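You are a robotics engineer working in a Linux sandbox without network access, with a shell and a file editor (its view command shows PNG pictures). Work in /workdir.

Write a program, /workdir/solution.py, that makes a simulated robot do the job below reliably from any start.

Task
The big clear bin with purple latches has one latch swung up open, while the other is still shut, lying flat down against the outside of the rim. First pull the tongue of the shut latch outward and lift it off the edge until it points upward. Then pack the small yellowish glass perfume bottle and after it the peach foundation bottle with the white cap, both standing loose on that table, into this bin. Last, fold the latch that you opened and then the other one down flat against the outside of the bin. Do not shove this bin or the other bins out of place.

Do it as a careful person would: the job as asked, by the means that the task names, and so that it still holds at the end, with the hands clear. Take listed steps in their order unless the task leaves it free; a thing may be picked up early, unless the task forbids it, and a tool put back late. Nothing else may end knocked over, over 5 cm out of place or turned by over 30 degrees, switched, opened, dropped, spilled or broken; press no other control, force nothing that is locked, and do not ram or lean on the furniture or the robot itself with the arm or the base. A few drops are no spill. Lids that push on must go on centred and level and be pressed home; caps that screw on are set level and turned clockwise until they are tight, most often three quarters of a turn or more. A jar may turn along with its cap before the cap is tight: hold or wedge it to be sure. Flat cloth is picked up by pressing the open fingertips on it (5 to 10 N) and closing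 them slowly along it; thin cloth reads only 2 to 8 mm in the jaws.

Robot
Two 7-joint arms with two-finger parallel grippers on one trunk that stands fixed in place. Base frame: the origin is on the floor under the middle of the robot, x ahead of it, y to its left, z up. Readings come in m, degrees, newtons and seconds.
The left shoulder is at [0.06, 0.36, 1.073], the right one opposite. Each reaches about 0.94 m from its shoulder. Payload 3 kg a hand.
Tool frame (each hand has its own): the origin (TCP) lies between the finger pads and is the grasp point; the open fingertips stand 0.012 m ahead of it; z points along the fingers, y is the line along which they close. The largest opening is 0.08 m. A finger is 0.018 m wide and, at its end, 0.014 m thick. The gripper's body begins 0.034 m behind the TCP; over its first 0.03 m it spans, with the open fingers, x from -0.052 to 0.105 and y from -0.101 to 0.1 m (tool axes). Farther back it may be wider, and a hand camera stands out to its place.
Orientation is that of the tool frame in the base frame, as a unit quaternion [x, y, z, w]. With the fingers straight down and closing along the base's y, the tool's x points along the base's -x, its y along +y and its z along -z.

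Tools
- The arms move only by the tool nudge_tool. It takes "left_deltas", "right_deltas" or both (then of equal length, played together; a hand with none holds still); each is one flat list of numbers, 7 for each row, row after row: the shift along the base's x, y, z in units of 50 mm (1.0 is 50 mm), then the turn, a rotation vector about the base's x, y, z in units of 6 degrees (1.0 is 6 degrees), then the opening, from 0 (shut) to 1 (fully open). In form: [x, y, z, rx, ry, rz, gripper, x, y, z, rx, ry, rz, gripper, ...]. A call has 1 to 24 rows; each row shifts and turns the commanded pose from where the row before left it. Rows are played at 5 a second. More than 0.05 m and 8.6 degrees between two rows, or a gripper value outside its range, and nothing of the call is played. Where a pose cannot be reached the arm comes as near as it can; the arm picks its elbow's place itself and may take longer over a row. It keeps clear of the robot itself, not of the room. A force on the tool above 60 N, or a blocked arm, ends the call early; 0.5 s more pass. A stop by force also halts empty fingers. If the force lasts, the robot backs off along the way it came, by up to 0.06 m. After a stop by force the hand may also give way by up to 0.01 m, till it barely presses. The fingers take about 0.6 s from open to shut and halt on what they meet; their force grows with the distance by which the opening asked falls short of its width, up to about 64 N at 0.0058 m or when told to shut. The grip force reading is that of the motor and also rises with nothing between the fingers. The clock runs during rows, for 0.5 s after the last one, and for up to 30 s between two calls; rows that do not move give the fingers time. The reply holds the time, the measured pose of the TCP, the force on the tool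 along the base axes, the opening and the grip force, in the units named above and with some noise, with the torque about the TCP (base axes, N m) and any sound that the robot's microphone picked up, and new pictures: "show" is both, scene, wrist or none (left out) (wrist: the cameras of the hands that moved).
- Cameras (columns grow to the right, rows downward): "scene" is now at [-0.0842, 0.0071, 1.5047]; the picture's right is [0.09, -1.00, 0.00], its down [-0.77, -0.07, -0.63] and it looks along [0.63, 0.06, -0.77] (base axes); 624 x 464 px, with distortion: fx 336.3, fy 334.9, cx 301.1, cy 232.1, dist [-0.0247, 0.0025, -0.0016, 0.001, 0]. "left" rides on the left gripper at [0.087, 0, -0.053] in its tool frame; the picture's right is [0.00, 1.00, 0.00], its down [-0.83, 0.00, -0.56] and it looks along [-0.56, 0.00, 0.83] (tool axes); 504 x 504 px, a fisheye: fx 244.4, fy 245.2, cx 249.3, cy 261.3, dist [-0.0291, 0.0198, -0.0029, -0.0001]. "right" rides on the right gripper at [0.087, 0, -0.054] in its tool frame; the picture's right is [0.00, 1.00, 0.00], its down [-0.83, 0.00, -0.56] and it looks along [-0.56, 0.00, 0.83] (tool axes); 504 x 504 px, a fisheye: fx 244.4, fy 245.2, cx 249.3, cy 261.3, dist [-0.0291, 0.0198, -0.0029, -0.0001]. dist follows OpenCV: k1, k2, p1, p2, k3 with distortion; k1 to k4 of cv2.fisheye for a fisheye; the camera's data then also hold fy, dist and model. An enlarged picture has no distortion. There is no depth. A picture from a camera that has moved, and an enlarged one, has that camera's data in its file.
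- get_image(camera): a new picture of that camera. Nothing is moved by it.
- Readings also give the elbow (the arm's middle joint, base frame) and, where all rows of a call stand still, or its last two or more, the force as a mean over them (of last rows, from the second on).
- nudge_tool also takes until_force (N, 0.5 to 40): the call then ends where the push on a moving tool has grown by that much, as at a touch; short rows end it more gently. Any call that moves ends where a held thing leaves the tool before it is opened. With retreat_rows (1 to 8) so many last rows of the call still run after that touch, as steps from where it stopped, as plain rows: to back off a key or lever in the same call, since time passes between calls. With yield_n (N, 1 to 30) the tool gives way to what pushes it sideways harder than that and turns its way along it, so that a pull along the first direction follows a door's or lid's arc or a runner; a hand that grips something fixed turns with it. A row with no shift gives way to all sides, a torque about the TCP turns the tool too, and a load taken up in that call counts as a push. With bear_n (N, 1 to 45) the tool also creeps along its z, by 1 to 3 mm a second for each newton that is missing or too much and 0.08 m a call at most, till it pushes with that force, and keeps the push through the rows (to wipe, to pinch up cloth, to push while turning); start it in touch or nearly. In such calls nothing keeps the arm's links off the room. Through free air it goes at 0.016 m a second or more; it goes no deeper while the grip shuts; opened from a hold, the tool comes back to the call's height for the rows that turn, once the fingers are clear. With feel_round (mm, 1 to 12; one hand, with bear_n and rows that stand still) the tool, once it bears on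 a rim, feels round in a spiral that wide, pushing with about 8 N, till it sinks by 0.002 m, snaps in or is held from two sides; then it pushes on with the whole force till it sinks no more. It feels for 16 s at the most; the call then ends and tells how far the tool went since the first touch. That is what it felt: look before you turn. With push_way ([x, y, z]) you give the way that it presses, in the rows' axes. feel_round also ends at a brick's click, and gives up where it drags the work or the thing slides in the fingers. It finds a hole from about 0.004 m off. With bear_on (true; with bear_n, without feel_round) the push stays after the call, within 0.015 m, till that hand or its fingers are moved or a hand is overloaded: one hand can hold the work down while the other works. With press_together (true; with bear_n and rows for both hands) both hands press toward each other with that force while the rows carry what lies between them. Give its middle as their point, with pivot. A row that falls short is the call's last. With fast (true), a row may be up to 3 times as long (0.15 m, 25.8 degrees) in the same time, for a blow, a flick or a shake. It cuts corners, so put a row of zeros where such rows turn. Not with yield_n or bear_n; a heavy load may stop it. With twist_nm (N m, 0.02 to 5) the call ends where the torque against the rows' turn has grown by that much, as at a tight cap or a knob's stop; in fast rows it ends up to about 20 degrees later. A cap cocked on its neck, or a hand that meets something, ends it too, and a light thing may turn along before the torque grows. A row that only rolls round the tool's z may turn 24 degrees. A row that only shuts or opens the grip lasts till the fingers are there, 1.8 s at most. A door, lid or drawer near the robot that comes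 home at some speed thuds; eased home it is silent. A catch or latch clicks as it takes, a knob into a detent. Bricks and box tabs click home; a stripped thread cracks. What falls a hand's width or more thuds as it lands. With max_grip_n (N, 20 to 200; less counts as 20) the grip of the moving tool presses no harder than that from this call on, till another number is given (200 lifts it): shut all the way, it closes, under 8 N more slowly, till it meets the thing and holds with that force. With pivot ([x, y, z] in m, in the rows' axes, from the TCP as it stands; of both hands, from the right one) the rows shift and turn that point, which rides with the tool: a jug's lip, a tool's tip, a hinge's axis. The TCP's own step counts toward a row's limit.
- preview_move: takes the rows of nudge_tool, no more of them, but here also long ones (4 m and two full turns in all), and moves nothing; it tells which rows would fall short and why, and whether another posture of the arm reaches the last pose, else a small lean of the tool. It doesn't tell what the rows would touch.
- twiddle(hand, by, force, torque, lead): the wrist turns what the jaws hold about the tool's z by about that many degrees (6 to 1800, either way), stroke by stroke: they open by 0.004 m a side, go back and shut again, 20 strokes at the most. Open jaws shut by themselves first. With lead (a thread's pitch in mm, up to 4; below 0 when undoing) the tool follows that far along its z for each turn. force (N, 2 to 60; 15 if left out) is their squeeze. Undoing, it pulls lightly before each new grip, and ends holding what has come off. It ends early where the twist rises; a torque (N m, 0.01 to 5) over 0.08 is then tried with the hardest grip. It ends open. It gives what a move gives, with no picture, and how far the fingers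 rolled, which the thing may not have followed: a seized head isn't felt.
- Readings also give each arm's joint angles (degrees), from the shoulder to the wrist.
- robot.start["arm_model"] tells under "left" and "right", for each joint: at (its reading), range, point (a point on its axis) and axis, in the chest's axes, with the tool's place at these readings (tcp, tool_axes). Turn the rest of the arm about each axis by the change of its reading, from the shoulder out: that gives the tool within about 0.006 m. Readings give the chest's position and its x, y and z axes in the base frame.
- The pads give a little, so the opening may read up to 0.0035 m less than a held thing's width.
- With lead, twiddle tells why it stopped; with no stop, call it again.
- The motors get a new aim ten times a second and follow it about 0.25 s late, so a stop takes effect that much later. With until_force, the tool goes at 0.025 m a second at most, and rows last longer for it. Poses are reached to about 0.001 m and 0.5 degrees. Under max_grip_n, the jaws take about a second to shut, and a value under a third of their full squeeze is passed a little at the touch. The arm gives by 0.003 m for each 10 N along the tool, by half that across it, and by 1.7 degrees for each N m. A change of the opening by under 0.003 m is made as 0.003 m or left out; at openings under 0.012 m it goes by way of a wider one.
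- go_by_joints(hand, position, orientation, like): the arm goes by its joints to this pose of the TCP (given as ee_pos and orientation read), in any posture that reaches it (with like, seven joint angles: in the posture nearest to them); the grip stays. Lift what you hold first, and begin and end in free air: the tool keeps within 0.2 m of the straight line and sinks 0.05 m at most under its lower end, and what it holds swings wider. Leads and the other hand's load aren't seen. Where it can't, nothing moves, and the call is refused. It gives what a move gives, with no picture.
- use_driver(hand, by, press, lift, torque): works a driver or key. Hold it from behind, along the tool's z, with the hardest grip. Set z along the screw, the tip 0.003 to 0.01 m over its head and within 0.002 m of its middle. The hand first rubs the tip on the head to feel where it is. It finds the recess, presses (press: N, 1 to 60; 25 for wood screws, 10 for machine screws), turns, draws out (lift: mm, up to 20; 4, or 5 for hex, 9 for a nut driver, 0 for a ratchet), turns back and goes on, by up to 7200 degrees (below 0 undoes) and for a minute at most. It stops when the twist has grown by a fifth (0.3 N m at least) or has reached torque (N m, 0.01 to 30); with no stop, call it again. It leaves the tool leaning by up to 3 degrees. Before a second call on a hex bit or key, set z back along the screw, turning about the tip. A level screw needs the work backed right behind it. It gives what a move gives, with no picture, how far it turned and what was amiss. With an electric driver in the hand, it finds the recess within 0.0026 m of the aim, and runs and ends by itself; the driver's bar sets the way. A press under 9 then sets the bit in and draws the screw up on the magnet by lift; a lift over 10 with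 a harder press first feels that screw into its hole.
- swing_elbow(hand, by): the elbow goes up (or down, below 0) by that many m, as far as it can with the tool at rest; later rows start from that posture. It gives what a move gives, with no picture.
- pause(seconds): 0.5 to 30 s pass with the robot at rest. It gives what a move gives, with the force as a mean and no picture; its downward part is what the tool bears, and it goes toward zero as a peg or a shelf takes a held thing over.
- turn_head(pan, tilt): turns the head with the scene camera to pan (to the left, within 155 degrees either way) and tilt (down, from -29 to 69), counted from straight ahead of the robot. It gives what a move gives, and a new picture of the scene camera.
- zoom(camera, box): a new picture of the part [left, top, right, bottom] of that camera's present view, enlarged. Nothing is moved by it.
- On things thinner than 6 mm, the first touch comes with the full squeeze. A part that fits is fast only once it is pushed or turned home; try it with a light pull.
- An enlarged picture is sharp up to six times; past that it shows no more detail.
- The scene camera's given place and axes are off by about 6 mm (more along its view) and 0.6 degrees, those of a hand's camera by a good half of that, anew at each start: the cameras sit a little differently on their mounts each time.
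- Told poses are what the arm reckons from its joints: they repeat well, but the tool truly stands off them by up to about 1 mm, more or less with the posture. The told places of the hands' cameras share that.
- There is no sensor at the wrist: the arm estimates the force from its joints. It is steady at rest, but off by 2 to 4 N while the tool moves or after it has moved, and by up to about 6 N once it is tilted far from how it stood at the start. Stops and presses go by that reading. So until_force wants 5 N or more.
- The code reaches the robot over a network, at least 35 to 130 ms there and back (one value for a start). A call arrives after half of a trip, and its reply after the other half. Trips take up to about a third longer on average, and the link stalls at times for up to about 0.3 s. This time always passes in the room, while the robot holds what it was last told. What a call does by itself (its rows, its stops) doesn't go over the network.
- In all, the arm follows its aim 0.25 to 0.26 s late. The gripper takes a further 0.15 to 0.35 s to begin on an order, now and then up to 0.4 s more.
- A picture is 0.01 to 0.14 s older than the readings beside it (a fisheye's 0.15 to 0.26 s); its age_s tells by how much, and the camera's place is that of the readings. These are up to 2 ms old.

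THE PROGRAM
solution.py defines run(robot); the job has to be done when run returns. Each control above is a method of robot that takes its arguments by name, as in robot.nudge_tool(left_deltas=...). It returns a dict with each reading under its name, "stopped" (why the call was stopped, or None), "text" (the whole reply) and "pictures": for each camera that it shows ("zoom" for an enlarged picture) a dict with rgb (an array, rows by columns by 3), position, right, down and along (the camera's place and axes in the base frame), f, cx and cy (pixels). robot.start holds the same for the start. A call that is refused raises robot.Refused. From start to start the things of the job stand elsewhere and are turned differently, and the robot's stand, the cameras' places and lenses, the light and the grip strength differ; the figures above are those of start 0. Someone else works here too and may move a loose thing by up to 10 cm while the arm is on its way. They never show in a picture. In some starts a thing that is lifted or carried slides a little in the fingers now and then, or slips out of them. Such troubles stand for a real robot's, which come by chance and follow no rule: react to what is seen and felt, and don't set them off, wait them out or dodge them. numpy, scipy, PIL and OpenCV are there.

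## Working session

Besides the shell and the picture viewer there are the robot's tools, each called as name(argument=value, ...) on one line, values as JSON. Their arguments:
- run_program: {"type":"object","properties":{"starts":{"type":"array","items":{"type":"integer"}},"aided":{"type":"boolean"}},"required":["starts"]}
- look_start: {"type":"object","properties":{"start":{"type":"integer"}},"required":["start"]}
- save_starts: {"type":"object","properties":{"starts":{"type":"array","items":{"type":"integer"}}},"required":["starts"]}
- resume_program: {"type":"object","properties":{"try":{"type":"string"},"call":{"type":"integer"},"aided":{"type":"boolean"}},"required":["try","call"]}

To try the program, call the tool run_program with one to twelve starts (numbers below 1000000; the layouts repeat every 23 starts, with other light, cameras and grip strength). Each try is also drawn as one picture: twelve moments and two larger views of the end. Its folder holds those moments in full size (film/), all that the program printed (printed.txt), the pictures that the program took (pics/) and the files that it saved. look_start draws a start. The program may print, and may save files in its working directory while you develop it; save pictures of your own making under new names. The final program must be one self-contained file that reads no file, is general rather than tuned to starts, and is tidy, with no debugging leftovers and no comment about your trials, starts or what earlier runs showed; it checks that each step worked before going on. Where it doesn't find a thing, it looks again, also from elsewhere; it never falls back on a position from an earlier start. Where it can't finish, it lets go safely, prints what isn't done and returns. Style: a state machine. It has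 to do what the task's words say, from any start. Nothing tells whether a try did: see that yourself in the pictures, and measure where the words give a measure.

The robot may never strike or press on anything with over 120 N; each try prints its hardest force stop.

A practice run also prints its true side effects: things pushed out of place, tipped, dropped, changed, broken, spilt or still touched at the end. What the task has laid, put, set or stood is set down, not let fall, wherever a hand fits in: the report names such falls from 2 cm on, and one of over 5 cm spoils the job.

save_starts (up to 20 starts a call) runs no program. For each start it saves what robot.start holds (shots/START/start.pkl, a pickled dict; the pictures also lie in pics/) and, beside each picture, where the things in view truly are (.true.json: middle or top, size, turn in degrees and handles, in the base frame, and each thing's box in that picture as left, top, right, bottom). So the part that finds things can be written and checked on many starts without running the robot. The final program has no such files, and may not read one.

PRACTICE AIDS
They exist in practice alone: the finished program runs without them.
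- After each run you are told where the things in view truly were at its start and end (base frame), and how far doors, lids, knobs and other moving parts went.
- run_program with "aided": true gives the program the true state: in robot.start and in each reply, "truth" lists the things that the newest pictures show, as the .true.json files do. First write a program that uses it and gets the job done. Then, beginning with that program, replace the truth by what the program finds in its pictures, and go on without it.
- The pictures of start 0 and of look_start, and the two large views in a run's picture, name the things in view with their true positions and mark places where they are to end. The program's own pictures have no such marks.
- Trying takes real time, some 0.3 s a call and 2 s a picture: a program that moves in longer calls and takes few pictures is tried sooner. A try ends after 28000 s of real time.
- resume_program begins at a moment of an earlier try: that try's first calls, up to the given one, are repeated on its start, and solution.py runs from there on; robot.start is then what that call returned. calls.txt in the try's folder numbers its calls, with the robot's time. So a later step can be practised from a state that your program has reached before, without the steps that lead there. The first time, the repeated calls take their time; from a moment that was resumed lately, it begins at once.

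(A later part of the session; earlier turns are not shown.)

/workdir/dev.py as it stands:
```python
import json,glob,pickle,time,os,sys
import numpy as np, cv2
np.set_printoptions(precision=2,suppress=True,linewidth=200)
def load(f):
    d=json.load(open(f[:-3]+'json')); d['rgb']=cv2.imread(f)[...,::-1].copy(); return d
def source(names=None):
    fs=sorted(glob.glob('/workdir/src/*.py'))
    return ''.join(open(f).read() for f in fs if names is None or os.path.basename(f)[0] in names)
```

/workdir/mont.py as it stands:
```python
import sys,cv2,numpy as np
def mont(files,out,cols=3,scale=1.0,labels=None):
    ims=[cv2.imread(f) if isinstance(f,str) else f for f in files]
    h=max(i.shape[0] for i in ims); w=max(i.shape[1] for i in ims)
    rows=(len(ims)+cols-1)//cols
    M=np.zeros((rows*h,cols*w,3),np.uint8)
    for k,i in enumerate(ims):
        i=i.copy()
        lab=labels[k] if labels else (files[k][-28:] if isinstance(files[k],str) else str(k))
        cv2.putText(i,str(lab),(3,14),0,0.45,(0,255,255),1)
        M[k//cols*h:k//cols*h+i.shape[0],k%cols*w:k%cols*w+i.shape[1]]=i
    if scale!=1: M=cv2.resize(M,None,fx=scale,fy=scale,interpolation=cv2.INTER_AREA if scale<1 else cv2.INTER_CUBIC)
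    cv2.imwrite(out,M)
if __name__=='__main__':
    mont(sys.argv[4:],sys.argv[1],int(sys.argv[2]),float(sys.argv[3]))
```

```bash
cd /workdir && cat src/g_arm.py; cat dbg.py; cat ed.py
```

```text
# ---------------------------------------------------------------- moving an arm

class Arm:
    """One arm. A pose is a pair: the TCP's place and the tool's axes as the columns of a matrix."""

    ROWS_PER_CALL = 24
    REACH_MARGIN = 0.018

    def __init__(self, robot, side):
        self.robot, self.side = robot, side
        self.mount = None
        self.read(robot.start)
        self.aim = self.pose
        self.opening = min(self.width, MAX_OPENING)
        self.camera = (robot.start['pictures'][side]['position'] - self.pose[0]) @ self.pose[1]

        model = robot.start['arm_model'][side]
        joints, finger_axis = np.array(model['point']), np.array(model['tool_axes'][2])
        self.shoulder = robot.start['chest position'] + joints[0] @ np.array(robot.start['chest axes'])
        self.length = np.linalg.norm(joints[3] - joints[0]) + np.linalg.norm(joints[5] - joints[3])
        wrist_to_tcp = np.array(model['tcp']) - joints[5]
        self.wrist_back = wrist_to_tcp @ finger_axis
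        self.wrist_aside = np.linalg.norm(np.cross(wrist_to_tcp, finger_axis))
        self.rest = self.shoulder + [0.24, 0.26 * np.sign(self.shoulder[1]), 0.15], hand_down([1, 0, 0])

    def read(self, reply):
        self.reply = reply
        self.pose = (np.array(reply[f'{self.side}_ee_pos'], float),
                     Rotation.from_quat(reply[f'{self.side}_orientation']).as_matrix())
        self.width = reply[f'{self.side}_width']

    def toward(self, point, swing=0.0):
        """The level direction from the shoulder to a point, turned by some degrees."""
        return heading(bearing(point - self.shoulder) + swing)

    def spare_reach(self, pose):
        """How far the arm is from being stretched at a pose."""
        place, axes = pose
        flange = (place - self.wrist_back * axes[:, 2] - self.shoulder) @ axes
        return self.length - np.hypot(flange[2], np.hypot(*flange[:2]) - self.wrist_aside)

    def reaches(self, *poses):
        return all(self.spare_reach(pose) >= self.REACH_MARGIN for pose in poses)

    def leaned(self, pose, about):
        """The pose, swung about a point toward the shoulder as far as it takes to reach it."""
        place, axes = pose
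        for degrees in range(0, 45, 5):
            swing = turn(np.cross(axes[:, 2], about - self.shoulder), degrees)
            pose = about + swing @ (place - about), swing @ axes
            if self.spare_reach(pose) > 0.025:
                break
        return pose

    def drawn_in(self, pose):
        """The pose, shifted toward the shoulder as far as it takes to reach it."""
        place, axes = pose
        for _ in range(4):
            place = place - max(self.REACH_MARGIN + 0.001 - self.spare_reach((place, axes)), 0) * self.toward(place)
        return place, axes

    def view_of(self, target, distance, slope, swing):
        """A pose whose camera sees a target along a line `slope` degrees off the vertical."""
        ahead = self.toward(target, swing)
        axes = hand_down(ahead, max(slope - 28, 0))
        eye = target + distance * (np.cos(np.radians(slope)) * UP - np.sin(np.radians(slope)) * ahead)
        return self.drawn_in((eye - axes @ self.camera, axes))

    def route(self, pose, height):
        """Poses that lead up to a height, across, and down to a pose, without winding up the wrist."""
        first, last = (self.drawn_in(raised(end, height)) for end in (self.aim, pose))
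        if first[1][:, 0] @ last[1][:, 0] > -0.3:
            return [first, last, pose]
        midway = (first[0] + last[0]) / 2
        return [first, self.drawn_in((midway, hand_down(self.toward(midway)))), last, pose]

    def rows(self, poses, step, swing):
        rows, (place, axes) = [], self.aim
        for next_place, next_axes in poses:
            shift = next_place - place
            spin = Rotation.from_matrix(next_axes @ axes.T).as_rotvec(degrees=True)
            count = int(np.ceil(max(np.linalg.norm(shift) / step, np.linalg.norm(spin) / swing, 1e-6)))
            rows += [[*shift / count / 0.05, *spin / count / 6, self.opening / MAX_OPENING]] * count
            place, axes = next_place, next_axes
        return rows

    def deltas(self, rows):
        return {f'{self.side}_deltas': [float(value) for row in rows for value in row]}

    def can_follow(self, poses):
        if not self.reaches(*poses):
            return False
        try:
            reply = self.robot.preview_move(**self.deltas(self.rows(poses, 0.25, 60)))
        except self.robot.Refused:
            return False
        return 'fall short' not in reply['text']

    def follow(self, poses, step=0.04, swing=8.0, settle=0, **options):
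        """Go through the poses. False if the move was stopped or fell short."""
        rows = self.rows(poses, step, swing) + [[0] * 6 + [self.opening / MAX_OPENING]] * settle
        for first in range(0, len(rows), self.ROWS_PER_CALL):
            self.read(self.robot.nudge_tool(**self.deltas(rows[first:first + self.ROWS_PER_CALL]), **options))
            if self.reply['stopped'] or 'out of reach' in self.reply['text']:
                self.aim = self.pose
                return False
        self.aim = poses[-1]
        return True

    def go(self, *poses, **options):
        """Go through poses where nothing should stop the hand."""
        if not self.follow(poses, **options):
            raise Trouble(f'the {self.side} hand did not get through: {self.reply["stopped"] or "out of reach"}')

    def arrive(self, *poses, **options):
        """Go through poses in free air, and count further moves from where the hand is measured to be."""
        self.go(*poses, settle=2, **options)
        self.aim = self.pose

    def shifted(self, by):
        return self.aim[0] + by, self.aim[1]

    def jaws(self, opening, **options):
        self.opening = float(np.clip(opening, 0, MAX_OPENING))
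        self.follow([self.aim], settle=2, **options)

    def look(self):
        data = self.robot.get_image(camera=self.side)['pictures'][self.side]
        return Picture(data) if self.mount is None else Picture(data, self.mount)


# ---- development tracing
import pickle, time as _time
np.set_printoptions(precision=3, suppress=True, linewidth=200)
_LOG = []
def _trace():
    def wrap(name):
        f = getattr(Job, name)
        def g(self, *a, **k):
            print('==', name, 't=%.0f' % max(m.reply['t'] for m in self.arms))
            return f(self, *a, **k)
        setattr(Job, name, g)
    for s in State:
        if hasattr(Job, s.name.lower()): wrap(s.name.lower())
    fb = find_bottle
    def find_bottle_(views, kind, places, on_table=True, standing=(True, False)):
        b, sure = fb(views, kind, places, on_table, standing)
        print('   find', kind.name[:4], len(views), None if b is None else (int(b.standing), b.middle), '%.2f' % sure, [((b.middle - t['centre']) * 1000).round(0) for t in views[-1].picture.data[0]['truth'] if kind.name in t['name'] and b is not None])
        _LOG.append(('find', kind.name, [v.picture.data for v in views], places[[0, -1]], on_table, None if b is None else (b.base, b.axis), sure, views[0].known))
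        return b, sure
    globals()['find_bottle'] = find_bottle_
    pi = Picture.__init__
    def pinit(self, data, mount=np.zeros(6)):
        pi(self, data, mount); self.data = ({k: v for k, v in data.items() if k != 'rgb'}, mount, cv2.imencode('.png', data['rgb'])[1])
    Picture.__init__ = pinit
    ti = TableView.__init__
    def tinit(self, picture, points):
        ti(self, picture, points); self.known = points[::3].astype(np.float32)
    TableView.__init__ = tinit
    def look_(self):
        r = self.robot.get_image(camera=self.side); data = dict(r['pictures'][self.side])
        data['truth'] = [t for t in r.get('truth', []) if 'bottle' in t['name'] or 'latch' in t['name'] or 'cream' in t['name']]
        data['pose'] = self.pose
        return Picture(data) if self.mount is None else Picture(data, self.mount)
    Arm.look = look_
    ml = measure_latch
    def ml_(pictures, guess, mount, calibrate):
        L, m = ml(pictures, guess, mount, calibrate); print('   latch', len(pictures), L.hinge, '%.1f' % L.angle, [(((L.hinge - t['pivot']) * 1000).round(1), t['now']) for t in pictures[-1].data[0]['truth'] if 'pivot' in t and np.linalg.norm(L.hinge - t['pivot']) < 0.1]); return L, m
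    globals()['measure_latch'] = ml_
    fc = find_cartons
    def fc_(*a):
        r = fc(*a); print('   cartons', r); return r
    globals()['find_cartons'] = fc_
    fo = Arm.follow
    def fo_(self, poses, **k):
        r = fo(self, poses, **k)
        if not r or 'max_grip_n' in k or 'until_force' in k or 'ound' in self.reply['text']:
            t = self.reply['text']
            print('   ', self.side, r, self.pose[0], 'to', poses[-1][0], 'lean %.0f' % np.degrees(np.arccos(np.clip(-self.pose[1][2, 2], -1, 1))), 'w %.1f' % (self.width * 1000), np.array(self.reply[self.side + '_force']), str(self.reply['stopped']).replace('the force on the tool changed by as much as was asked', 'touch')[:130], t[t.find('ound') - 1:][:50].split('\n')[0] if 'ound' in t else '')
        return r
    Arm.follow = fo_
    cf = Arm.can_follow
    def cf_(self, poses):
        r = cf(self, poses)
        if not r: print('    cannot', self.side, poses[-1][0], [round(self.spare_reach(p), 3) for p in poses])
        return r
    Arm.can_follow = cf_
_trace()
import builtins
_OUT = []
def print(*a):
    line = ' '.join(map(str, a)).replace('array', '')
    _OUT.append(line)
    if not line.startswith((' ', '==')): builtins.print(line)
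def run(robot):
    try: Job(robot).run()
    finally:
        pickle.dump(_LOG, open('log.pkl', 'wb')); open('trace.txt', 'w').write('\n'.join(_OUT) + '\n')
def sub(path, old, new, count=1):
    path = path if '/' in path or path in ('dbg.py',) else [f for f in __import__('glob').glob('/workdir/src/*.py') if f.split('/')[-1][0] == path][0]
    s = open(path).read()
    assert s.count(old) >= 1, ('missing', old[:60])
    assert count is None or s.count(old) == count, ('count', s.count(old), old[:60])
    open(path, 'w').write(s.replace(old, new))
def between(path, start, end, new):
    path = [f for f in __import__('glob').glob('/workdir/src/*.py') if f.split('/')[-1][0] == path][0]
    s = open(path).read(); i = s.index(start); j = len(s) if end is None else s.index(end, i)
    open(path, 'w').write(s[:i] + new + s[j:])
```

```bash
cd /workdir && cat src/h_job.py
```

```text
# ---------------------------------------------------------------- the job

class State(Enum):
    FIND_BIN = auto()
    SURVEY_TABLE = auto()
    OPEN_LATCH = auto()
    FIND_CARTONS = auto()
    PICK = auto()
    SET_ASIDE = auto()
    STOW = auto()
    CHECK_PACKED = auto()
    FOLD_LATCH = auto()
    DONE = auto()
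    GIVEN_UP = auto()


AFTER_TROUBLE = {
    State.FIND_BIN: State.FIND_BIN,
    State.SURVEY_TABLE: State.SURVEY_TABLE,
    State.OPEN_LATCH: State.FIND_BIN,
    State.FIND_CARTONS: State.FIND_BIN,
    State.PICK: State.SURVEY_TABLE,
    State.SET_ASIDE: State.SURVEY_TABLE,
    State.STOW: State.FIND_BIN,
    State.CHECK_PACKED: State.SURVEY_TABLE,
    State.FOLD_LATCH: State.FIND_BIN,
}
MOST_TROUBLES = {State.PICK: 8, State.SET_ASIDE: 5, State.STOW: 5}   # else 3
MOST_STATES = 120

# Views of a latch: dip and swing.
CALIBRATION_VIEWS = (90, 40), (85, 10), (60, -10), (55, 30), (30, 20), (30, -25)
QUICK_VIEWS = (90, 40), (75, 20), (65, -5)

# Where the end of the outer finger's pad goes: mm outward and upward from the hinge.
SWEEP_UP = (14, -20), (14, -12), (16, -6), (16, 2), (13, 9), (8, 13), (1, 15)
SWEEP_DOWN = (-24, 10), (-2, 10), (6, 6), (12, 2), (14, -5), (12.5, -10), (11, -15), (10, -26)
FOLD_OPENING = 0.034

# Heights over the table.
TRAVEL_HEIGHT = 0.30     # of the empty hand
HOVER_HEIGHT = 0.24      # of the empty hand, fingers down
CARRY_HEIGHT = 0.225     # of a bottle's lowest point on its way into the bin

SURE = 0.36              # least score at which a bottle counts as seen
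RELEASE_OPENING = 0.062


@dataclass
class Hold:
    """A bottle in a hand: where it was taken from, and the hand's pose there."""
    arm: Arm
    bottle: Bottle
    pose: tuple
    height: float        # of the TCP over what the bottle rests on


class Job:
    def __init__(self, robot):
        self.robot = robot
        self.arms = [Arm(robot, side) for side in ('left', 'right')]
        self.bin = None
        self.table = None
        self.cartons = []
        self.loose = {}
        self.packed = {}
        self.hold = None
        self.spot = None
        self.in_the_way = None
        self.opened = False
        self.folded = 0
        self.troubles = Counter()

    # ------------------------------------------------------------ the state machine

    def run(self):
        state = State.FIND_BIN
        for _ in range(MOST_STATES):
            if state in (State.DONE, State.GIVEN_UP):
                break
            try:
                state = getattr(self, state.name.lower())()
            except (Trouble, self.robot.Refused) as trouble:
                print(f'{state.name}: {trouble}')
                self.troubles[state] += 1
                self.make_safe()
                state = AFTER_TROUBLE[state] if self.troubles[state] < MOST_TROUBLES.get(state, 3) else State.GIVEN_UP
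        self.withdraw()
        print('Done.' if state is State.DONE else 'Not done: ' + '; '.join(self.left_to_do()) + '.')

    def left_to_do(self):
        return (([] if self.opened else ['open the shut latch'])
                + [f'pack the {kind.name}' for kind in self.to_pack()]
                + ['fold the latch that was shut', 'fold the other latch'][self.folded:])

    def to_pack(self):
        return [kind for kind in (PERFUME, FOUNDATION) if kind not in self.packed]

    def next_step(self):
        if self.to_pack():
            return State.FIND_CARTONS if self.opened and not self.cartons else State.SURVEY_TABLE
        return State.FOLD_LATCH if self.folded < 2 else State.DONE

    def make_safe(self):
        """Put a bottle that is still held back where it came from."""
        hold, self.hold = self.hold, None
        if hold is None:
            return
        try:
            if self.has_bottle(hold):
                height = hold.arm.aim[0][2] + 0.01
                if self.bin.covers(hold.arm.aim[0], 0.02):
                    height = self.over_table(CARRY_HEIGHT + hold.height)
                hold.arm.go(*hold.arm.route(raised(hold.pose, hold.pose[0][2] + 0.03), height), step=0.025)
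                self.set_down(hold, hold.pose)
        except (Trouble, self.robot.Refused) as trouble:
            print(f'putting the bottle back: {trouble}')
        hold.arm.jaws(RELEASE_OPENING)

    def withdraw(self):
        self.make_safe()
        for arm in self.arms:
            try:
                self.park(arm)
            except (Trouble, self.robot.Refused) as trouble:
                print(f'withdrawing: {trouble}')

    # ------------------------------------------------------------ getting about and looking

    def over_table(self, height):
        return self.bin.centre[2] + height

    def travel_height(self):
        return self.over_table(TRAVEL_HEIGHT) if self.bin else min(arm.rest[0][2] for arm in self.arms) - 0.15

    def park(self, arm):
        if np.linalg.norm(arm.aim[0] - arm.rest[0]) > 0.05:
            arm.go(*arm.route(arm.rest, self.travel_height()))

    def use(self, arm):
        """Get the other arm out of this one's way."""
        for other in self.arms:
            if other is not arm:
                self.park(other)
        return arm

    def best_arm(self, pose):
        return self.use(max(self.arms, key=lambda arm: arm.spare_reach(pose)))

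    def pictures_from(self, arm, poses):
        """Pictures from those of the poses that the arm gets to."""
        pictures = []
        for pose in poses:
            way = [pose] if pictures else arm.route(pose, self.travel_height())
            if arm.can_follow(way):
                arm.go(way[0], step=0.03)
                arm.opening = MAX_OPENING
                arm.arrive(*way)
                pictures.append(arm.look())
        return pictures

    def look_at(self, arm, target, distance, slope, swings):
        pictures = self.pictures_from(arm, [arm.view_of(target, distance, slope, swing) for swing in swings])
        if len(pictures) < 2:
            raise Trouble(f'the {arm.side} hand gets no view of {np.round(target, 2)}')
        return [self.table.view(picture) for picture in pictures]

    def measure(self, arm, latch):
        """Look at a latch closely. A hand's first look also calibrates its camera."""
        calibrate = arm.mount is None
        views = CALIBRATION_VIEWS if calibrate else QUICK_VIEWS
        pictures = self.pictures_from(arm, [arm.leaned(latch.view(*view), latch.hinge) for view in views])
        latch, arm.mount = measure_latch(pictures, latch, np.zeros(6) if calibrate else arm.mount, calibrate)
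        return latch

    def remeasure(self, arm, index):
        self.bin.latches[index] = self.measure(arm, self.bin.latch(index))
        return self.bin.latch(index)

    def surroundings(self, but=None):
        bottles = [bottle for kind, bottle in {**self.loose, **self.packed}.items() if kind is not but]
        return Surroundings(self.bin, self.table, bottles)

    # ------------------------------------------------------------ finding things

    def spot_latches(self):
        """Rough places of the two latches, from the pictures at the start or else from new ones."""
        first_time = self.bin is None and not self.troubles[State.FIND_BIN]
        pair = first_time and find_latch_pair([Picture(data) for data in self.robot.start['pictures'].values()])
        if pair:
            return pair
        for arm in self.arms:
            self.park(arm)
        pictures = [arm.look() for arm in self.arms]
        for pan in (0, -30, 30, -60, 60):
            pictures.append(Picture(self.robot.turn_head(pan=pan, tilt=45)['pictures']['scene']))
            pair = pan > 0 and find_latch_pair(pictures)
            if pair:
                return pair
        raise Trouble('no bin with two purple latches is in view')

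    def find_bin(self):
        pair = sorted(self.spot_latches(), key=lambda point: -point[1])
        latches = []
        for point, opposite in (pair, pair[::-1]):
            guess = Latch(point, unit(level(point - opposite)), 0.0)
            latches.append(self.measure(self.best_arm(guess.view(45, 0)), guess))
        apart = latches[1].hinge - latches[0].hinge
        if abs(np.linalg.norm(apart) - HINGE_SPAN) > 0.012 or abs(apart[2]) > 0.008:
            raise Trouble('the purple things are not the latches of the big bin')
        if self.bin is None:
            latches.sort(key=lambda latch: latch.angle)
        else:
            latches.sort(key=lambda latch: -latch.out @ self.bin.latches[0].out)
        self.bin = Bin(latches)
        self.table = TableMap(self.bin.centre - 0.42 * self.bin.axes[:, 1])
        self.cartons = []
        return self.next_step()

    def survey_table(self):
        """Find the loose bottles and the bare table: beside the shut latch first, then all round the bin."""
        self.loose = {}
        latch = self.bin.latch(0)
        places = grid(self.table.around, 0.9, 0.005).reshape(-1, 3)
        places = places[~self.bin.covers(places, -0.01)]
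        for out, ahead in ((0.27, 0), (0.1, -0.15), (0.5, -0.15), (0.75, 0), (-0.19, -0.3), (-0.55, 0)):
            target = latch.at(out, -HINGE_HEIGHT) + ahead * latch.ahead
            try:
                arm = self.best_arm((target + 0.2 * latch.out, hand_down(latch.ahead)))
                views = self.look_at(arm, target, 0.55, 36, (-30, 0, 30))
            except Trouble:
                continue
            for view in views:
                self.table.add(view)
            for kind in self.to_pack():
                bottle, sure = find_bottle(views, kind, places)
                if sure > SURE and kind not in self.loose:
                    self.loose[kind] = bottle
            if len(self.loose) == len(self.to_pack()):
                return State.PICK if self.opened else State.OPEN_LATCH
        missing = next(kind for kind in self.to_pack() if kind not in self.loose)
        if self.opened and self.is_in_bin(missing, self.bin.centre):
            return self.next_step()
        raise Trouble(f'the {missing.name} is nowhere in view')

    def find_cartons(self):
        latch = self.bin.latch(0)
        over = self.bin.centre + (RIM_HEIGHT + 0.1) * UP
        arm = self.best_arm((over, hand_down(latch.ahead)))
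        for shifts in ((-0.06, 0.06), (-0.1, 0, 0.1)):
            poses = [arm.drawn_in((over + shift * latch.out, hand_down(latch.ahead))) for shift in shifts]
            pictures = self.pictures_from(arm, poses)
            self.cartons = find_cartons(pictures, self.bin.centre, self.bin.axes) if len(pictures) > 1 else []
            if self.cartons:
                return State.SURVEY_TABLE
        raise Trouble('no level place for the bottles is seen in the bin')

    def is_in_bin(self, kind, near):
        """Look into the bin for a bottle, and note it as packed if it is there."""
        arm = self.best_arm((near, hand_down(self.bin.axes[:, 0])))
        views = self.look_at(arm, level(near) + self.over_table(0.08) * UP, 0.3, 32, (-35, 0, 35))
        places = grid(self.bin.centre, 0.23, 0.005).reshape(-1, 3)
        places = places[self.bin.covers(places, -0.02)]
        for height in (near[2] - self.bin.centre[2], 0.005, 0.03, 0.055, 0.08):
            bottle, sure = find_bottle(views, kind, places + height * UP, on_table=False)
            if sure > SURE:
                self.packed[kind] = bottle
                return True
        return False

    # ------------------------------------------------------------ the latches

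    def open_latch(self):
        arm = self.best_arm(self.bin.latch(0).view(45, 0))
        latch = self.remeasure(arm, 0)
        for attempt in range(3):
            if latch.angle > 165:
                break
            at = self.place_on_latch(arm, latch)
            if at is None:
                self.in_the_way = min(self.loose, key=lambda kind: np.linalg.norm(self.loose[kind].middle - latch.hinge))
                return State.PICK
            self.swing_up(arm, at, grip=45 if attempt == 0 else 64)
            latch = self.remeasure(arm, 0)
        if latch.angle <= 165:
            raise Trouble(f'the latch only opened to {latch.angle:.0f} degrees')
        self.opened = True
        return self.next_step()

    def place_on_latch(self, arm, latch):
        """The latch with its middle moved to where the hand has most room to work it; None if there is none."""
        bottles = np.vstack([bottle_obstacles(bottle) for bottle in self.loose.values()])
        options = []
        for along in np.linspace(-0.03, 0.03, 7):
            at = replace(latch, hinge=latch.hinge + along * latch.ahead)
            poses = [at.pinch(0, 0.0075, 0.003), at.pinch(0, -0.0125, -0.017), at.pinch(75, 0.009, 0.007)]
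            room = min(clearance(pose, bottles, 0.044) for pose in poses)
            if arm.reaches(*poses):
                options.append((min(room, 0.02) - 0.05 * abs(along), room, at))
        if not options:
            raise Trouble('the shut latch is out of reach')
        _, room, at = max(options, key=lambda option: option[0])
        return at if room > 0.008 else None

    def swing_up(self, arm, latch, grip):
        """Pinch the tongue against the rim and roll it out of its catch, then sweep it up with one finger.

        The pinch keeps the catch's force within the hand, so that the bin is not dragged along.
        """
        angle = max(latch.angle, 0)
        bites = [bite for bite in ((32, 0.0075, 0.003, grip), (75, 0.009, 0.007, 25)) if bite[0] > angle + 12]
        first = latch.pinch(angle, *bites[0][1:3]) if bites else latch.finger_at(30, -24, 30, MAX_OPENING)
        outside = first[0] - 0.02 * first[1][:, 2] + 0.003 * latch.out, first[1]
        arm.opening = 0.046 if bites else MAX_OPENING
        arm.go(*arm.route(raised(outside, latch.hinge[2] + 0.06), latch.hinge[2] + 0.08))
        arm.arrive(outside, step=0.015)
        try:
            for end, tongue_bite, rim_bite, force in bites:
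                arm.go(latch.pinch(angle, tongue_bite, rim_bite), step=0.005, settle=2)
                arm.jaws(0, max_grip_n=force)
                for part in np.split(np.linspace(angle, end, 13)[1:], 3):
                    if arm.width < 0.024:
                        return
                    arm.go(*(latch.pinch(a, tongue_bite, rim_bite) for a in part), step=0.003, swing=3)
                arm.jaws(0.048)
                angle = end - 2
            arm.jaws(MAX_OPENING)
            arm.arrive(latch.finger_at(30, -24, 30, MAX_OPENING), step=0.01)
            arm.go(*(latch.finger_at(*point, 30, MAX_OPENING) for point in SWEEP_UP), step=0.004, settle=1)
        finally:
            arm.jaws(max(arm.opening, 0.05))
            arm.go(arm.shifted(0.03 * latch.out + 0.008 * UP), step=0.01)

    def fold_latch(self):
        index = self.folded
        latch = self.bin.latch(index)
        arm = self.best_arm((latch.hinge, latch.hand(90)))
        latch = self.remeasure(arm, index)
        for attempt in range(3):
            if latch.angle < 5:
                break
            self.fold_down(arm, latch, grip=45 if attempt == 0 else 64)
            latch = self.remeasure(arm, index)
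        if latch.angle >= 5:
            raise Trouble(f'the latch still stands off by {latch.angle:.0f} degrees')
        self.folded += 1
        return self.next_step()

    def fold_down(self, arm, latch, grip):
        """Push the tongue out and down with one finger, then squeeze it home against the wall."""
        for along in (0, 0.015, 0.03):
            at = replace(latch, hinge=latch.hinge - along * latch.ahead)
            above = at.finger_at(SWEEP_DOWN[0][0], 45, 90, FOLD_OPENING)
            path = [at.finger_at(*point, 90, FOLD_OPENING) for point in SWEEP_DOWN]
            if arm.reaches(above, *path, raised(path[-1], above[0][2])):
                break
        arm.opening = FOLD_OPENING
        arm.arrive(*arm.route(above, above[0][2]))
        arm.arrive(path[0], step=0.012)
        arm.go(*path[1:], step=0.004, settle=1)
        for opening in (0.027, 0.021, 0):
            arm.jaws(opening, max_grip_n=grip)
        arm.jaws(FOLD_OPENING)
        arm.go(raised(arm.aim, above[0][2]), step=0.02)

    # ------------------------------------------------------------ planning the bottles' moves

    def grasps(self, arm, bottle, surroundings):
        """Ways for a hand to take a bottle, the best first."""
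        if bottle.standing:
            place = bottle.base + bottle.kind.grip_height * UP
            ways = [arm.toward(place, swing) for swing in range(-105, 106, 15)]
        else:
            place = bottle.middle + 0.002 * UP
            ways = [way for way in (bottle.axis, -bottle.axis) if way @ arm.toward(place) > -0.5]
        options = []
        for way in ways:
            for lean in (0, 12, 24):
                pose = place, hand_down(way, lean)
                if arm.reaches(pose, raised(pose, self.over_table(HOVER_HEIGHT))):
                    room = surroundings.rate(pose, MAX_OPENING if bottle.standing else RELEASE_OPENING)
                    if room is not None:
                        options.append((room - 0.0004 * lean + 0.003 * way @ arm.toward(place), pose))
        options.sort(key=lambda option: -option[0])
        return [Hold(arm, bottle, pose, place[2] - self.over_table(0)) for _, pose in options]

    def set_downs(self, hold, spots, lift, surroundings):
        """Poses that rest a held bottle on one of the spots and are in reach from `lift` over the table."""
        arm, options = hold.arm, []
        for spot in spots:
            for swing in range(-105, 106, 15):
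                way = arm.toward(spot, swing)
                pose = spot + hold.height * UP, turn(UP, bearing(way) - bearing(-hold.pose[1][:, 0])) @ hold.pose[1]
                if arm.reaches(pose, raised(pose, self.over_table(lift))):
                    room = surroundings.rate(pose, RELEASE_OPENING)
                    if room is not None:
                        options.append((room + 0.003 * way @ arm.toward(spot), pose))
        return [pose for _, pose in sorted(options, key=lambda option: -option[0])]

    def stowings(self, hold, surroundings):
        """Poses that rest a held bottle in the bin. The far carton is filled first: it is harder to get at."""
        lift = CARRY_HEIGHT + hold.height
        if not hold.arm.reaches(raised(hold.pose, self.over_table(lift))):
            return []
        others = np.vstack([np.full(3, np.inf), *map(bottle_obstacles, self.packed.values())])
        for carton in sorted(self.cartons, key=lambda spot: -spot @ self.bin.latch(0).ahead):
            for shifts in ([(0, 0)], [(u, v) for u in (-0.02, 0, 0.02) for v in (-0.04, -0.02, 0, 0.02, 0.04)]):
                if len(shifts) > 1 and hold.bottle.standing:
                    continue
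                spots = [carton + self.bin.axes[:, :2] @ shift for shift in shifts]
                spots = [spot for spot in spots if np.linalg.norm((others - spot)[:, :2], axis=1).min() > 0.03]
                poses = self.set_downs(hold, spots, lift, surroundings)
                if poses:
                    return poses
        return []

    def direct_grasps(self, arm, bottle, surroundings):
        """Grasps from which the same hand can go on to stow the bottle."""
        verdicts, holds = {}, []
        for hold in self.grasps(arm, bottle, surroundings):
            lean = round(hold.pose[1][2, 2], 2)
            if arm.reaches(raised(hold.pose, self.over_table(CARRY_HEIGHT + hold.height))):
                if lean not in verdicts:
                    verdicts[lean] = bool(self.stowings(hold, surroundings))
                if verdicts[lean]:
                    holds.append(hold)
        return holds

    def plan_grasp(self, bottle, arms):
        """Grasps for one of the arms, and the state that follows them."""
        surroundings = self.surroundings(but=bottle.kind)
        arms = sorted(arms, key=lambda arm: np.linalg.norm(bottle.middle - arm.shoulder))
        for arm in arms if self.opened else []:
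            holds = self.direct_grasps(arm, bottle, surroundings)
            if holds:
                return holds, State.STOW
        for arm in arms:
            holds = self.grasps(arm, bottle, surroundings)
            if holds:
                return holds, State.SET_ASIDE
        raise Trouble(f'no hand has room to take the {bottle.kind.name}')

    def free_spots(self, kind):
        """Places on the bare table with room all round, the best for the arm that packs the bin first."""
        room = self.table.room()
        free = (room > 0.055) & ~self.bin.covers(self.table.cells, 0.06)
        for other in self.loose.values():
            if other.kind is not kind:
                free &= np.linalg.norm(level(self.table.cells - other.middle), axis=2) > 0.08
        if not self.opened:
            latch = self.bin.latch(0)
            free &= np.linalg.norm(level(self.table.cells - latch.at(0.08, 0)), axis=2) > 0.11
        free[1::2] = free[:, 1::2] = False
        packer = min(self.arms, key=lambda arm: np.linalg.norm(self.bin.centre - arm.shoulder))
        spots = self.table.cells[free]
        spare = [packer.spare_reach((spot + TRAVEL_HEIGHT * UP, hand_down(packer.toward(spot)))) for spot in spots]
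        return packer, spots[np.argsort(-np.minimum(spare, 0.05) - np.minimum(room[free], 0.1))]

    # ------------------------------------------------------------ moving the bottles

    def pick(self):
        kind = self.to_pack()[0] if self.opened else self.in_the_way
        bottle = self.loose[kind]
        arm = self.use(self.plan_grasp(bottle, self.arms)[0][0].arm)

        views = self.look_at(arm, level(bottle.middle) + self.over_table(0.04) * UP, 0.31, 38, (-35, 0, 35))
        for view in views:
            self.table.add(view)
        places = grid(level(bottle.middle) + self.over_table(0) * UP, 0.15, 0.005).reshape(-1, 3)
        bottle, sure = find_bottle(views, kind, places)
        if sure < SURE:
            raise Trouble(f'the {kind.name} is not where it was seen')
        self.loose[kind] = bottle

        holds, then = self.plan_grasp(bottle, [arm])
        for hold in holds[:8]:
            hover = raised(hold.pose, self.over_table(HOVER_HEIGHT))
            way = arm.route(hover, hover[0][2])
            if arm.can_follow([*way, hold.pose]):
                break
        else:
            raise Trouble(f'the {kind.name} is out of reach')
        arm.opening = MAX_OPENING if bottle.standing else RELEASE_OPENING
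        arm.go(*way)
        arm.arrive(raised(hold.pose, hold.pose[0][2] + 0.055), step=0.025)
        self.confirm_place(arm, bottle)
        arm.go(hold.pose, step=0.012, settle=2, until_force=10)
        self.confirm_place(arm, bottle)

        arm.jaws(0, max_grip_n=35)
        self.hold = hold
        if not self.has_bottle(hold):
            raise Trouble(f'the jaws did not close on the {kind.name}')
        self.carry([arm.shifted(0.02 * UP)], step=0.008)
        return then

    def confirm_place(self, arm, bottle):
        view = self.table.view(arm.look())
        near = grid(level(bottle.middle) + self.over_table(0) * UP, 0.03, 0.003).reshape(-1, 3)
        seen, sure = find_bottle([view], bottle.kind, near, standing=[bottle.standing])
        if sure < 0.25 or np.linalg.norm(seen.middle - bottle.middle) > 0.012:
            raise Trouble(f'the {bottle.kind.name} has moved')

    @staticmethod
    def has_bottle(hold):
        return abs(hold.arm.width - 2 * hold.bottle.kind.radius) < 0.012

    def carry(self, poses, step=0.025):
        arrived = self.hold.arm.follow(poses, step=step, swing=6, settle=2)
        self.hold.arm.aim = self.hold.arm.pose
        if not self.has_bottle(self.hold):
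            raise Trouble(f'the {self.hold.bottle.kind.name} slipped out of the fingers')
        if not arrived:
            raise Trouble(f'the carry was stopped: {self.hold.arm.reply["stopped"] or "out of reach"}')

    def set_down(self, hold, pose):
        """Lower a held bottle till it rests, let go of it, and lift the hand off it."""
        arm, last = hold.arm, np.inf
        for _ in range(5):
            touched = not arm.follow([(pose[0] - 0.02 * UP, pose[1])], step=0.003, until_force=5)
            if not self.has_bottle(hold):
                raise Trouble(f'the {hold.bottle.kind.name} slipped out of the fingers')
            if not touched:
                raise Trouble('there is nothing under the bottle')
            if last - arm.pose[0][2] < 0.002:
                break
            last = arm.pose[0][2]
        arm.jaws(arm.width + 0.008)
        arm.jaws(RELEASE_OPENING)
        self.hold = None
        arm.go(arm.shifted(0.04 * UP), step=0.015)

    def set_aside(self):
        """Put the bottle on the table where the other hand can take it, or where it is clear of the latch."""
        hold = self.hold
        arm, bottle = hold.arm, hold.bottle
        surroundings = self.surroundings(but=bottle.kind)
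        packer, spots = self.free_spots(bottle.kind)
        for spot in spots[:40]:
            for pose in self.set_downs(hold, [spot], HOVER_HEIGHT, surroundings)[:1]:
                spin = pose[1] @ hold.pose[1].T
                there = Bottle(bottle.kind, pose[0] + spin @ (bottle.base - hold.pose[0]), spin @ bottle.axis)
                if self.opened and not self.direct_grasps(packer, there, surroundings):
                    continue
                way = self.lowest_way(hold, pose, surroundings)
                if arm.can_follow([*way, pose]):
                    self.carry(way)
                    self.set_down(hold, pose)
                    self.loose[bottle.kind] = there
                    return State.PICK if self.opened else State.SURVEY_TABLE
        raise Trouble(f'there is no free place for the {bottle.kind.name}')

    def lowest_way(self, hold, pose, surroundings):
        """Poses that carry a held bottle to just over a pose on the table, no higher than need be."""
        above = raised(pose, pose[0][2] + 0.03)
        line = np.linspace(hold.pose[0], pose[0], 30)
        obstacles = np.vstack([surroundings.known, surroundings.guessed])
        apart = np.linalg.norm((obstacles[:, None] - line[2:])[..., :2], axis=2).min(1)
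        under_bottle = obstacles[apart < (0.035 if hold.bottle.standing else 0.075), 2]
        under_hand = obstacles[apart < 0.125, 2]
        height = max(above[0][2], under_bottle.max(initial=0) + hold.height + 0.025, under_hand.max(initial=0) - 0.015)
        return hold.arm.route(above, height)

    def stow(self):
        hold = self.hold
        arm = hold.arm
        for pose in self.stowings(hold, self.surroundings(but=hold.bottle.kind))[:8]:
            way = arm.route(raised(pose, pose[0][2] + 0.035), self.over_table(CARRY_HEIGHT + hold.height))
            if arm.can_follow([*way, pose]):
                self.carry(way)
                self.set_down(hold, pose)
                self.spot = pose[0] - hold.height * UP
                del self.loose[hold.bottle.kind]
                return State.CHECK_PACKED
        raise Trouble(f'there is no way into the bin for the {hold.bottle.kind.name}')

    def check_packed(self):
        kind = self.to_pack()[0]
        if not self.is_in_bin(kind, self.spot):
            raise Trouble(f'the {kind.name} is not seen in the bin')
        return self.next_step()


def run(robot):
    Job(robot).run()
```

```bash
cd /workdir && ls runs | tail -20; ls runs/014_start2; cat runs/014_start2/trace.txt | head -60; cat e9.py; cat d_log.py
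```

```text
009_start3
010_start1
010_start12
010_start13
010_start15
010_start18
010_start19
010_start2
010_start22
010_start5
010_start7
011_start12
011_start3
012_start12
012_start5
013_start3
014_start0
014_start1
014_start2
014_start5
calls.txt
film
film.png
log.pkl
pics
printed.txt
solution.py
trace.txt
== find_bin t=0
    cannot right [ 0.777 -0.175  1.04 ] [np.float64(-0.033)]
   latch 5 [ 0.788 -0.183  0.928] 180.5 [(([-0.7,  1.3,  1.5]), 180.0)]
   latch 3 [ 0.502 -0.428  0.926] -0.3 [(([ 0.2, -1.8,  0.4]), 0.0)]
== survey_table t=33
   find perf 3 (1, ([ 0.391, -0.736,  0.795])) 0.47 [([ 0., -3.,  1.])]
   find foun 3 (1, ([ 0.25 , -0.698,  0.809])) 0.65 [([-2., -2.,  1.])]
== open_latch t=42
   latch 3 [ 0.502 -0.428  0.926] -0.3 [(([-0. , -1.8,  0.3]), 0.0)]
    right True [ 0.502 -0.428  0.918] to [ 0.502 -0.427  0.919] lean 70 w 28.4 [-1.9  1.1  2.8] None 
    right True [ 0.501 -0.429  0.922] to [ 0.501 -0.429  0.921] lean 45 w 27.5 [0.5 4.4 4.9] None 
   latch 3 [ 0.501 -0.43   0.926] -0.4 [(([-0.5, -1.1,  0.1]), 0.0)]
    right True [ 0.501 -0.43   0.918] to [ 0.501 -0.43   0.919] lean 70 w 28.4 [-2.2  1.2  1.8] None 
    right True [ 0.5   -0.431  0.922] to [ 0.499 -0.431  0.921] lean 44 w 27.0 [-1.3  3.2  9.2] None 
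   latch 3 [ 0.499 -0.431  0.928] 0.3 [(([-0.5, -1.1,  1.8]), 0.0)]
    right True [ 0.498 -0.431  0.919] to [ 0.499 -0.431  0.92 ] lean 70 w 28.4 [-3.9  0.8 -0.9] None 
    right True [ 0.497 -0.432  0.921] to [ 0.497 -0.432  0.922] lean 45 w 27.5 [-3.3  0.8  1.3] None 
   latch 3 [ 0.496 -0.434  0.927] -0.2 [(([-0.6, -1.2,  1. ]), 0.0)]
OPEN_LATCH: the latch only opened to -0 degrees
== find_bin t=153
   latch 3 [ 0.782 -0.188  0.927] 180.7 [(([-0.7,  1.4,  1. ]), 179.9)]
   latch 3 [ 0.497 -0.434  0.927] 1.5 [(([ 0. , -1.4,  1. ]), 0.0)]
== survey_table t=181
   find perf 3 (1, ([ 0.391, -0.736,  0.795])) 0.51 [([ 0., -3.,  1.])]
   find foun 3 (1, ([ 0.25 , -0.698,  0.809])) 0.67 [([-2., -2.,  1.])]
== open_latch t=190
   latch 3 [ 0.497 -0.434  0.926] -0.4 [(([-0.3, -1.2,  0.3]), 0.0)]
    right True [ 0.496 -0.434  0.918] to [ 0.497 -0.434  0.919] lean 70 w 28.4 [-1.8  2.4  2.4] None 
    right True [ 0.499 -0.432  0.927] to [ 0.496 -0.435  0.921] lean 46 w 22.6 [ 6.6  7.7 21.8] None 
   latch 3 [ 0.511 -0.423  0.907] 177.9 [(([  0.6,  -0.1, -19. ]), 0.0)]
== find_cartons t=233
   cartons [([ 0.669, -0.227,  0.804]), ([ 0.711, -0.286,  0.804])]
== survey_table t=240
   find perf 3 (1, ([ 0.392, -0.736,  0.795])) 0.50 [([ 1., -3.,  1.])]
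   find foun 3 (1, ([ 0.25 , -0.698,  0.809])) 0.67 [([-2., -2.,  1.])]
== pick t=250
   find perf 3 (1, ([ 0.391, -0.734,  0.785])) 0.44 [([-0., -1., -9.])]
   find perf 1 (1, ([ 0.391, -0.736,  0.785])) 0.56 [([ 0., -3., -9.])]
    right True [ 0.391 -0.734  0.819] to [ 0.391 -0.734  0.819] lean 0 w 79.8 [ 1.4 -0.2  2.6] None 
   find perf 1 (1, ([ 0.392, -0.738,  0.785])) 0.57 [([ 1., -5., -9.])]
    right True [ 0.391 -0.734  0.819] to [ 0.391 -0.734  0.819] lean 0 w 34.8 [ 1.5 -0.4  2.6] None 
== stow t=273
    right False [ 0.71  -0.286  0.871] to [ 0.711 -0.286  0.863] lean 0 w 34.8 [-0.6 -0.1  3.2] stopped in row 18 (right hand): touch; the commanded pose now lies on the row's line, as far along as the tool got 
    right False [ 0.711 -0.286  0.871] to [ 0.711 -0.286  0.863] lean 0 w 34.8 [ 0.2 -0.7  3. ] stopped in row 3 (right hand): touch; the commanded pose now lies on the row's line, as far along as the tool got 
== check_packed t=292
   find perf 3 (1, ([ 0.713, -0.287,  0.849])) 0.52 [([ 4., -1.,  3.])]
== survey_table t=302
   find foun 3 (1, ([ 0.25 , -0.699,  0.809])) 0.67 [([-2., -3.,  1.])]
== pick t=313
   find foun 3 (1, ([ 0.254, -0.704,  0.799])) 0.58 [([ 2., -8., -9.])]
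   find foun 1 (1, ([ 0.252, -0.701,  0.799])) 0.74 [([ 0., -5., -9.])]
    right True [ 0.254 -0.704  0.839] to [ 0.254 -0.704  0.839] lean 0 w 79.8 [ 0.5 -0.5  2.4] None 
   find foun 1 (1, ([ 0.255, -0.706,  0.799])) 0.67 [([  3., -10.,  -9.])]
    right True [ 0.254 -0.704  0.839] to [ 0.254 -0.704  0.839] lean 0 w 34.5 [1.1 0.5 2.5] None 
== stow t=336
    right False [ 0.67  -0.227  0.891] to [ 0.669 -0.227  0.883] lean 0 w 34.5 [ 2.4 -0.5  2.5] stopped in row 19 (right hand): touch; the commanded pose now lies on the row's line, as far along as the tool got 
    right False [ 0.67  -0.227  0.891] to [ 0.669 -0.227  0.883] lean 0 w 34.5 [2.3 0.4 2.1] stopped in row 3 (right hand): touch; the commanded pose now lies on the row's line, as far along as the tool got 
== check_packed t=358
   find foun 3 (1, ([ 0.661, -0.23 ,  0.863])) 0.74 [([-1., -2.,  3.])]
== fold_latch t=367

np.set_printoptions(precision=1,suppress=True,linewidth=200)
def run(robot):
    T=robot.start['truth']
    Ls=sorted([t for t in T if 'latch' in t['name']],key=lambda t:t['now'])
    a,b=[np.array(t['pivot']) for t in Ls]; v=unit(b-a)
    A={s:Arm(robot,s) for s in ['left','right']}
    def park(arm): arm.go(arm.shifted(max(0,1.05-arm.aim[0][2])*UP),(np.array([0.3,0.62*np.sign(arm.shoulder[1]),1.22]),hand_down([1,0,0])))
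    def tr(arm,L,tag):
        d=robot.get_image(camera=arm.side)
        ts=[t for t in d['truth'] if 'latch' in t['name'] and np.linalg.norm(np.array(t['pivot'])-L.hinge)<0.1]
        ref=a if np.linalg.norm(L.hinge-a)<0.1 else b
        txt=arm.reply['text']; snd=txt[txt.find('sound'):][:40] if 'sound' in txt else ''
        print(' ',tag,[(t['now'],(np.array(t['pivot'])-ref)*1000) for t in ts],'w %.1f'%(arm.width*1000),np.array(arm.reply[arm.side+'_force']),snd)
    def measure(arm,L,views,cal):
        S=[]
        for dip,sw in views:
            pose=arm.leaned(L.view(dip,sw),L.hinge)
            if not arm.can_follow([pose]): print('cannot view',dip,sw); continue
            arm.go(pose,settle=2); S.append(arm.look())
        L,arm.mount=measure_latch(S,L,arm.mount,cal); e=0
        ref=a if np.linalg.norm(L.hinge-a)<0.1 else b
        d=(L.hinge-ref)*1000
        print(arm.side,len(S),'out %.1f up %.1f ang %.1f e %.2f'%(d@L.out,d[2],L.angle,e))
        return L
    FULL=[(90,40),(85,10),(60,-10),(55,30),(30,20),(30,-25)]; QUICK=[(90,40),(70,0)]
    pair=find_latch_pair([Picture(d) for d in robot.start['pictures'].values()])
    pa,pb=sorted(pair,key=lambda p:np.linalg.norm(p-a)); o=unit(level(pa-pb))
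    La,Lb=Latch(pa,o,None),Latch(pb,-o,None)
    for m in A.values(): park(m)
    best=lambda L:max(A.values(),key=lambda m:m.spare_reach((L.hinge,L.hand(90))))
    arm=best(Lb); Lb=measure(arm,Lb,FULL,True); park(arm)
    arm=A['right']; La=measure(arm,La,FULL,True)
    La.out=unit(level(La.hinge-Lb.hinge)); Lb.out=-La.out
    L=replace(La,hinge=La.hinge-0.015*La.ahead)
    p0,R0=L.pinch(0,0.0075,0.003)
    arm.opening=0.044
    arm.go((p0-0.05*R0[:,2]+0.05*UP,R0),(p0-0.04*R0[:,2],R0))
    arm.go((p0,R0),step=0.01,settle=2)
    arm.jaws(0,max_grip_n=45); tr(arm,L,'pinched')
    for lo,hi in [(0,15),(15,32)]:
        arm.go(*[L.pinch(f,0.0075,0.003) for f in np.linspace(lo,hi,5)[1:]],step=0.002,swing=2,settle=1); tr(arm,L,hi)
    arm.jaws(0.048); tr(arm,L,'open')
    arm.go(L.pinch(32,0.009,0.007),step=0.004,settle=1)
    arm.jaws(0,max_grip_n=25); tr(arm,L,'pinched')
    for lo,hi in [(32,55),(55,75)]:
        arm.go(*[L.pinch(f,0.009,0.007) for f in np.linspace(lo,hi,5)[1:]],step=0.003,swing=3,settle=1); tr(arm,L,hi)
    arm.jaws(0.08); tr(arm,L,'let go')
    F=lambda s,h:L.finger_at(s,h,30,0.08)
    arm.go(F(30,-24),step=0.01)
    for path in [[(14,-20),(14,-12),(16,-6)],[(16,2),(13,9)],[(8,13),(1.8,15)]]:
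        arm.go(*[F(*q) for q in path],step=0.004,settle=1); tr(arm,L,path[-1])
    arm.go(F(30,30),step=0.02); tr(arm,L,'away')
    La=measure(arm,La,QUICK,False)
    return
    for L0 in [La,Lb]:
        if best(L0) is not arm: park(arm)
        arm=best(L0); arm.jaws(0.08)
        L1=measure(arm,L0,QUICK,False); L1.out=L0.out
        L=replace(L1,hinge=L1.hinge-0.01*L1.ahead)
        arm.opening=0.034
        F=lambda s,h:L.finger_at(s,h,90,0.034)
        arm.go(F(-24,45)); arm.go(F(-24,10),step=0.01)
        for path in [[(-2,10)],[(6,6),(12,2)],[(14,-5),(12.5,-10),(11,-15)],[(11.4,-26)]]:
            arm.go(*[F(*q) for q in path],step=0.004,settle=1); tr(arm,L,path[-1])
        for w in [0.026,0.02,0.0]:
            arm.jaws(w,max_grip_n=45); tr(arm,L,w)
        arm.jaws(0.034); tr(arm,L,'let go')
        arm.go(F(11.4,50),step=0.02); arm.jaws(0.08)
        measure(arm,L1,QUICK,False)
    park(arm)
from dev import *
from mont import mont
exec(source('abcde'))
def entries(run):
    return pickle.load(open(f'runs/{run}/log.pkl','rb'))
def pic(d):
    data,mount,png=d; return Picture({**data,'rgb':cv2.imdecode(png,1)},mount)
def kind_of(e): return PERFUME if 'perf' in e[1] else FOUNDATION
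def draw(p,kind,base,axis,col=(0,255,0),im=None):
    if im is None: im=np.ascontiguousarray(p.rgb[...,::-1].astype(np.uint8))
    fr=np.linalg.svd(axis[None])[2]; ring=heading(np.arange(0,360,20))[:,:2]@fr[1:]
    for lo,hi,r in [kind.band,(kind.cap_from,kind.height,0.016)]:
        px=p.project(np.vstack([base+lo*axis+r*ring,base+hi*axis+r*ring]))
        cv2.polylines(im,[cv2.convexHull((px*8).astype(np.int32))],True,col,1,cv2.LINE_AA,3)
    return im
if __name__=='__main__':
    E=entries(sys.argv[1]); ims=[];labs=[]
    if len(sys.argv)==2:
        for i,e in enumerate(E): print(i,e[1],len(e[2]),e[4],round(e[6],2))
        sys.exit()
    for i in map(int,sys.argv[2:]):
        e=E[i]
        for d in e[2]:
            p=pic(d); ims.append((draw(p,kind_of(e),*e[5]) if e[5] else p.rgb[...,::-1].astype(np.uint8))[:430].copy()); labs.append(f'{i} {e[6]:.2f}')
    mont(ims,'v/a.png',3,1.0 if len(ims)<=6 else 0.8,labs)
```

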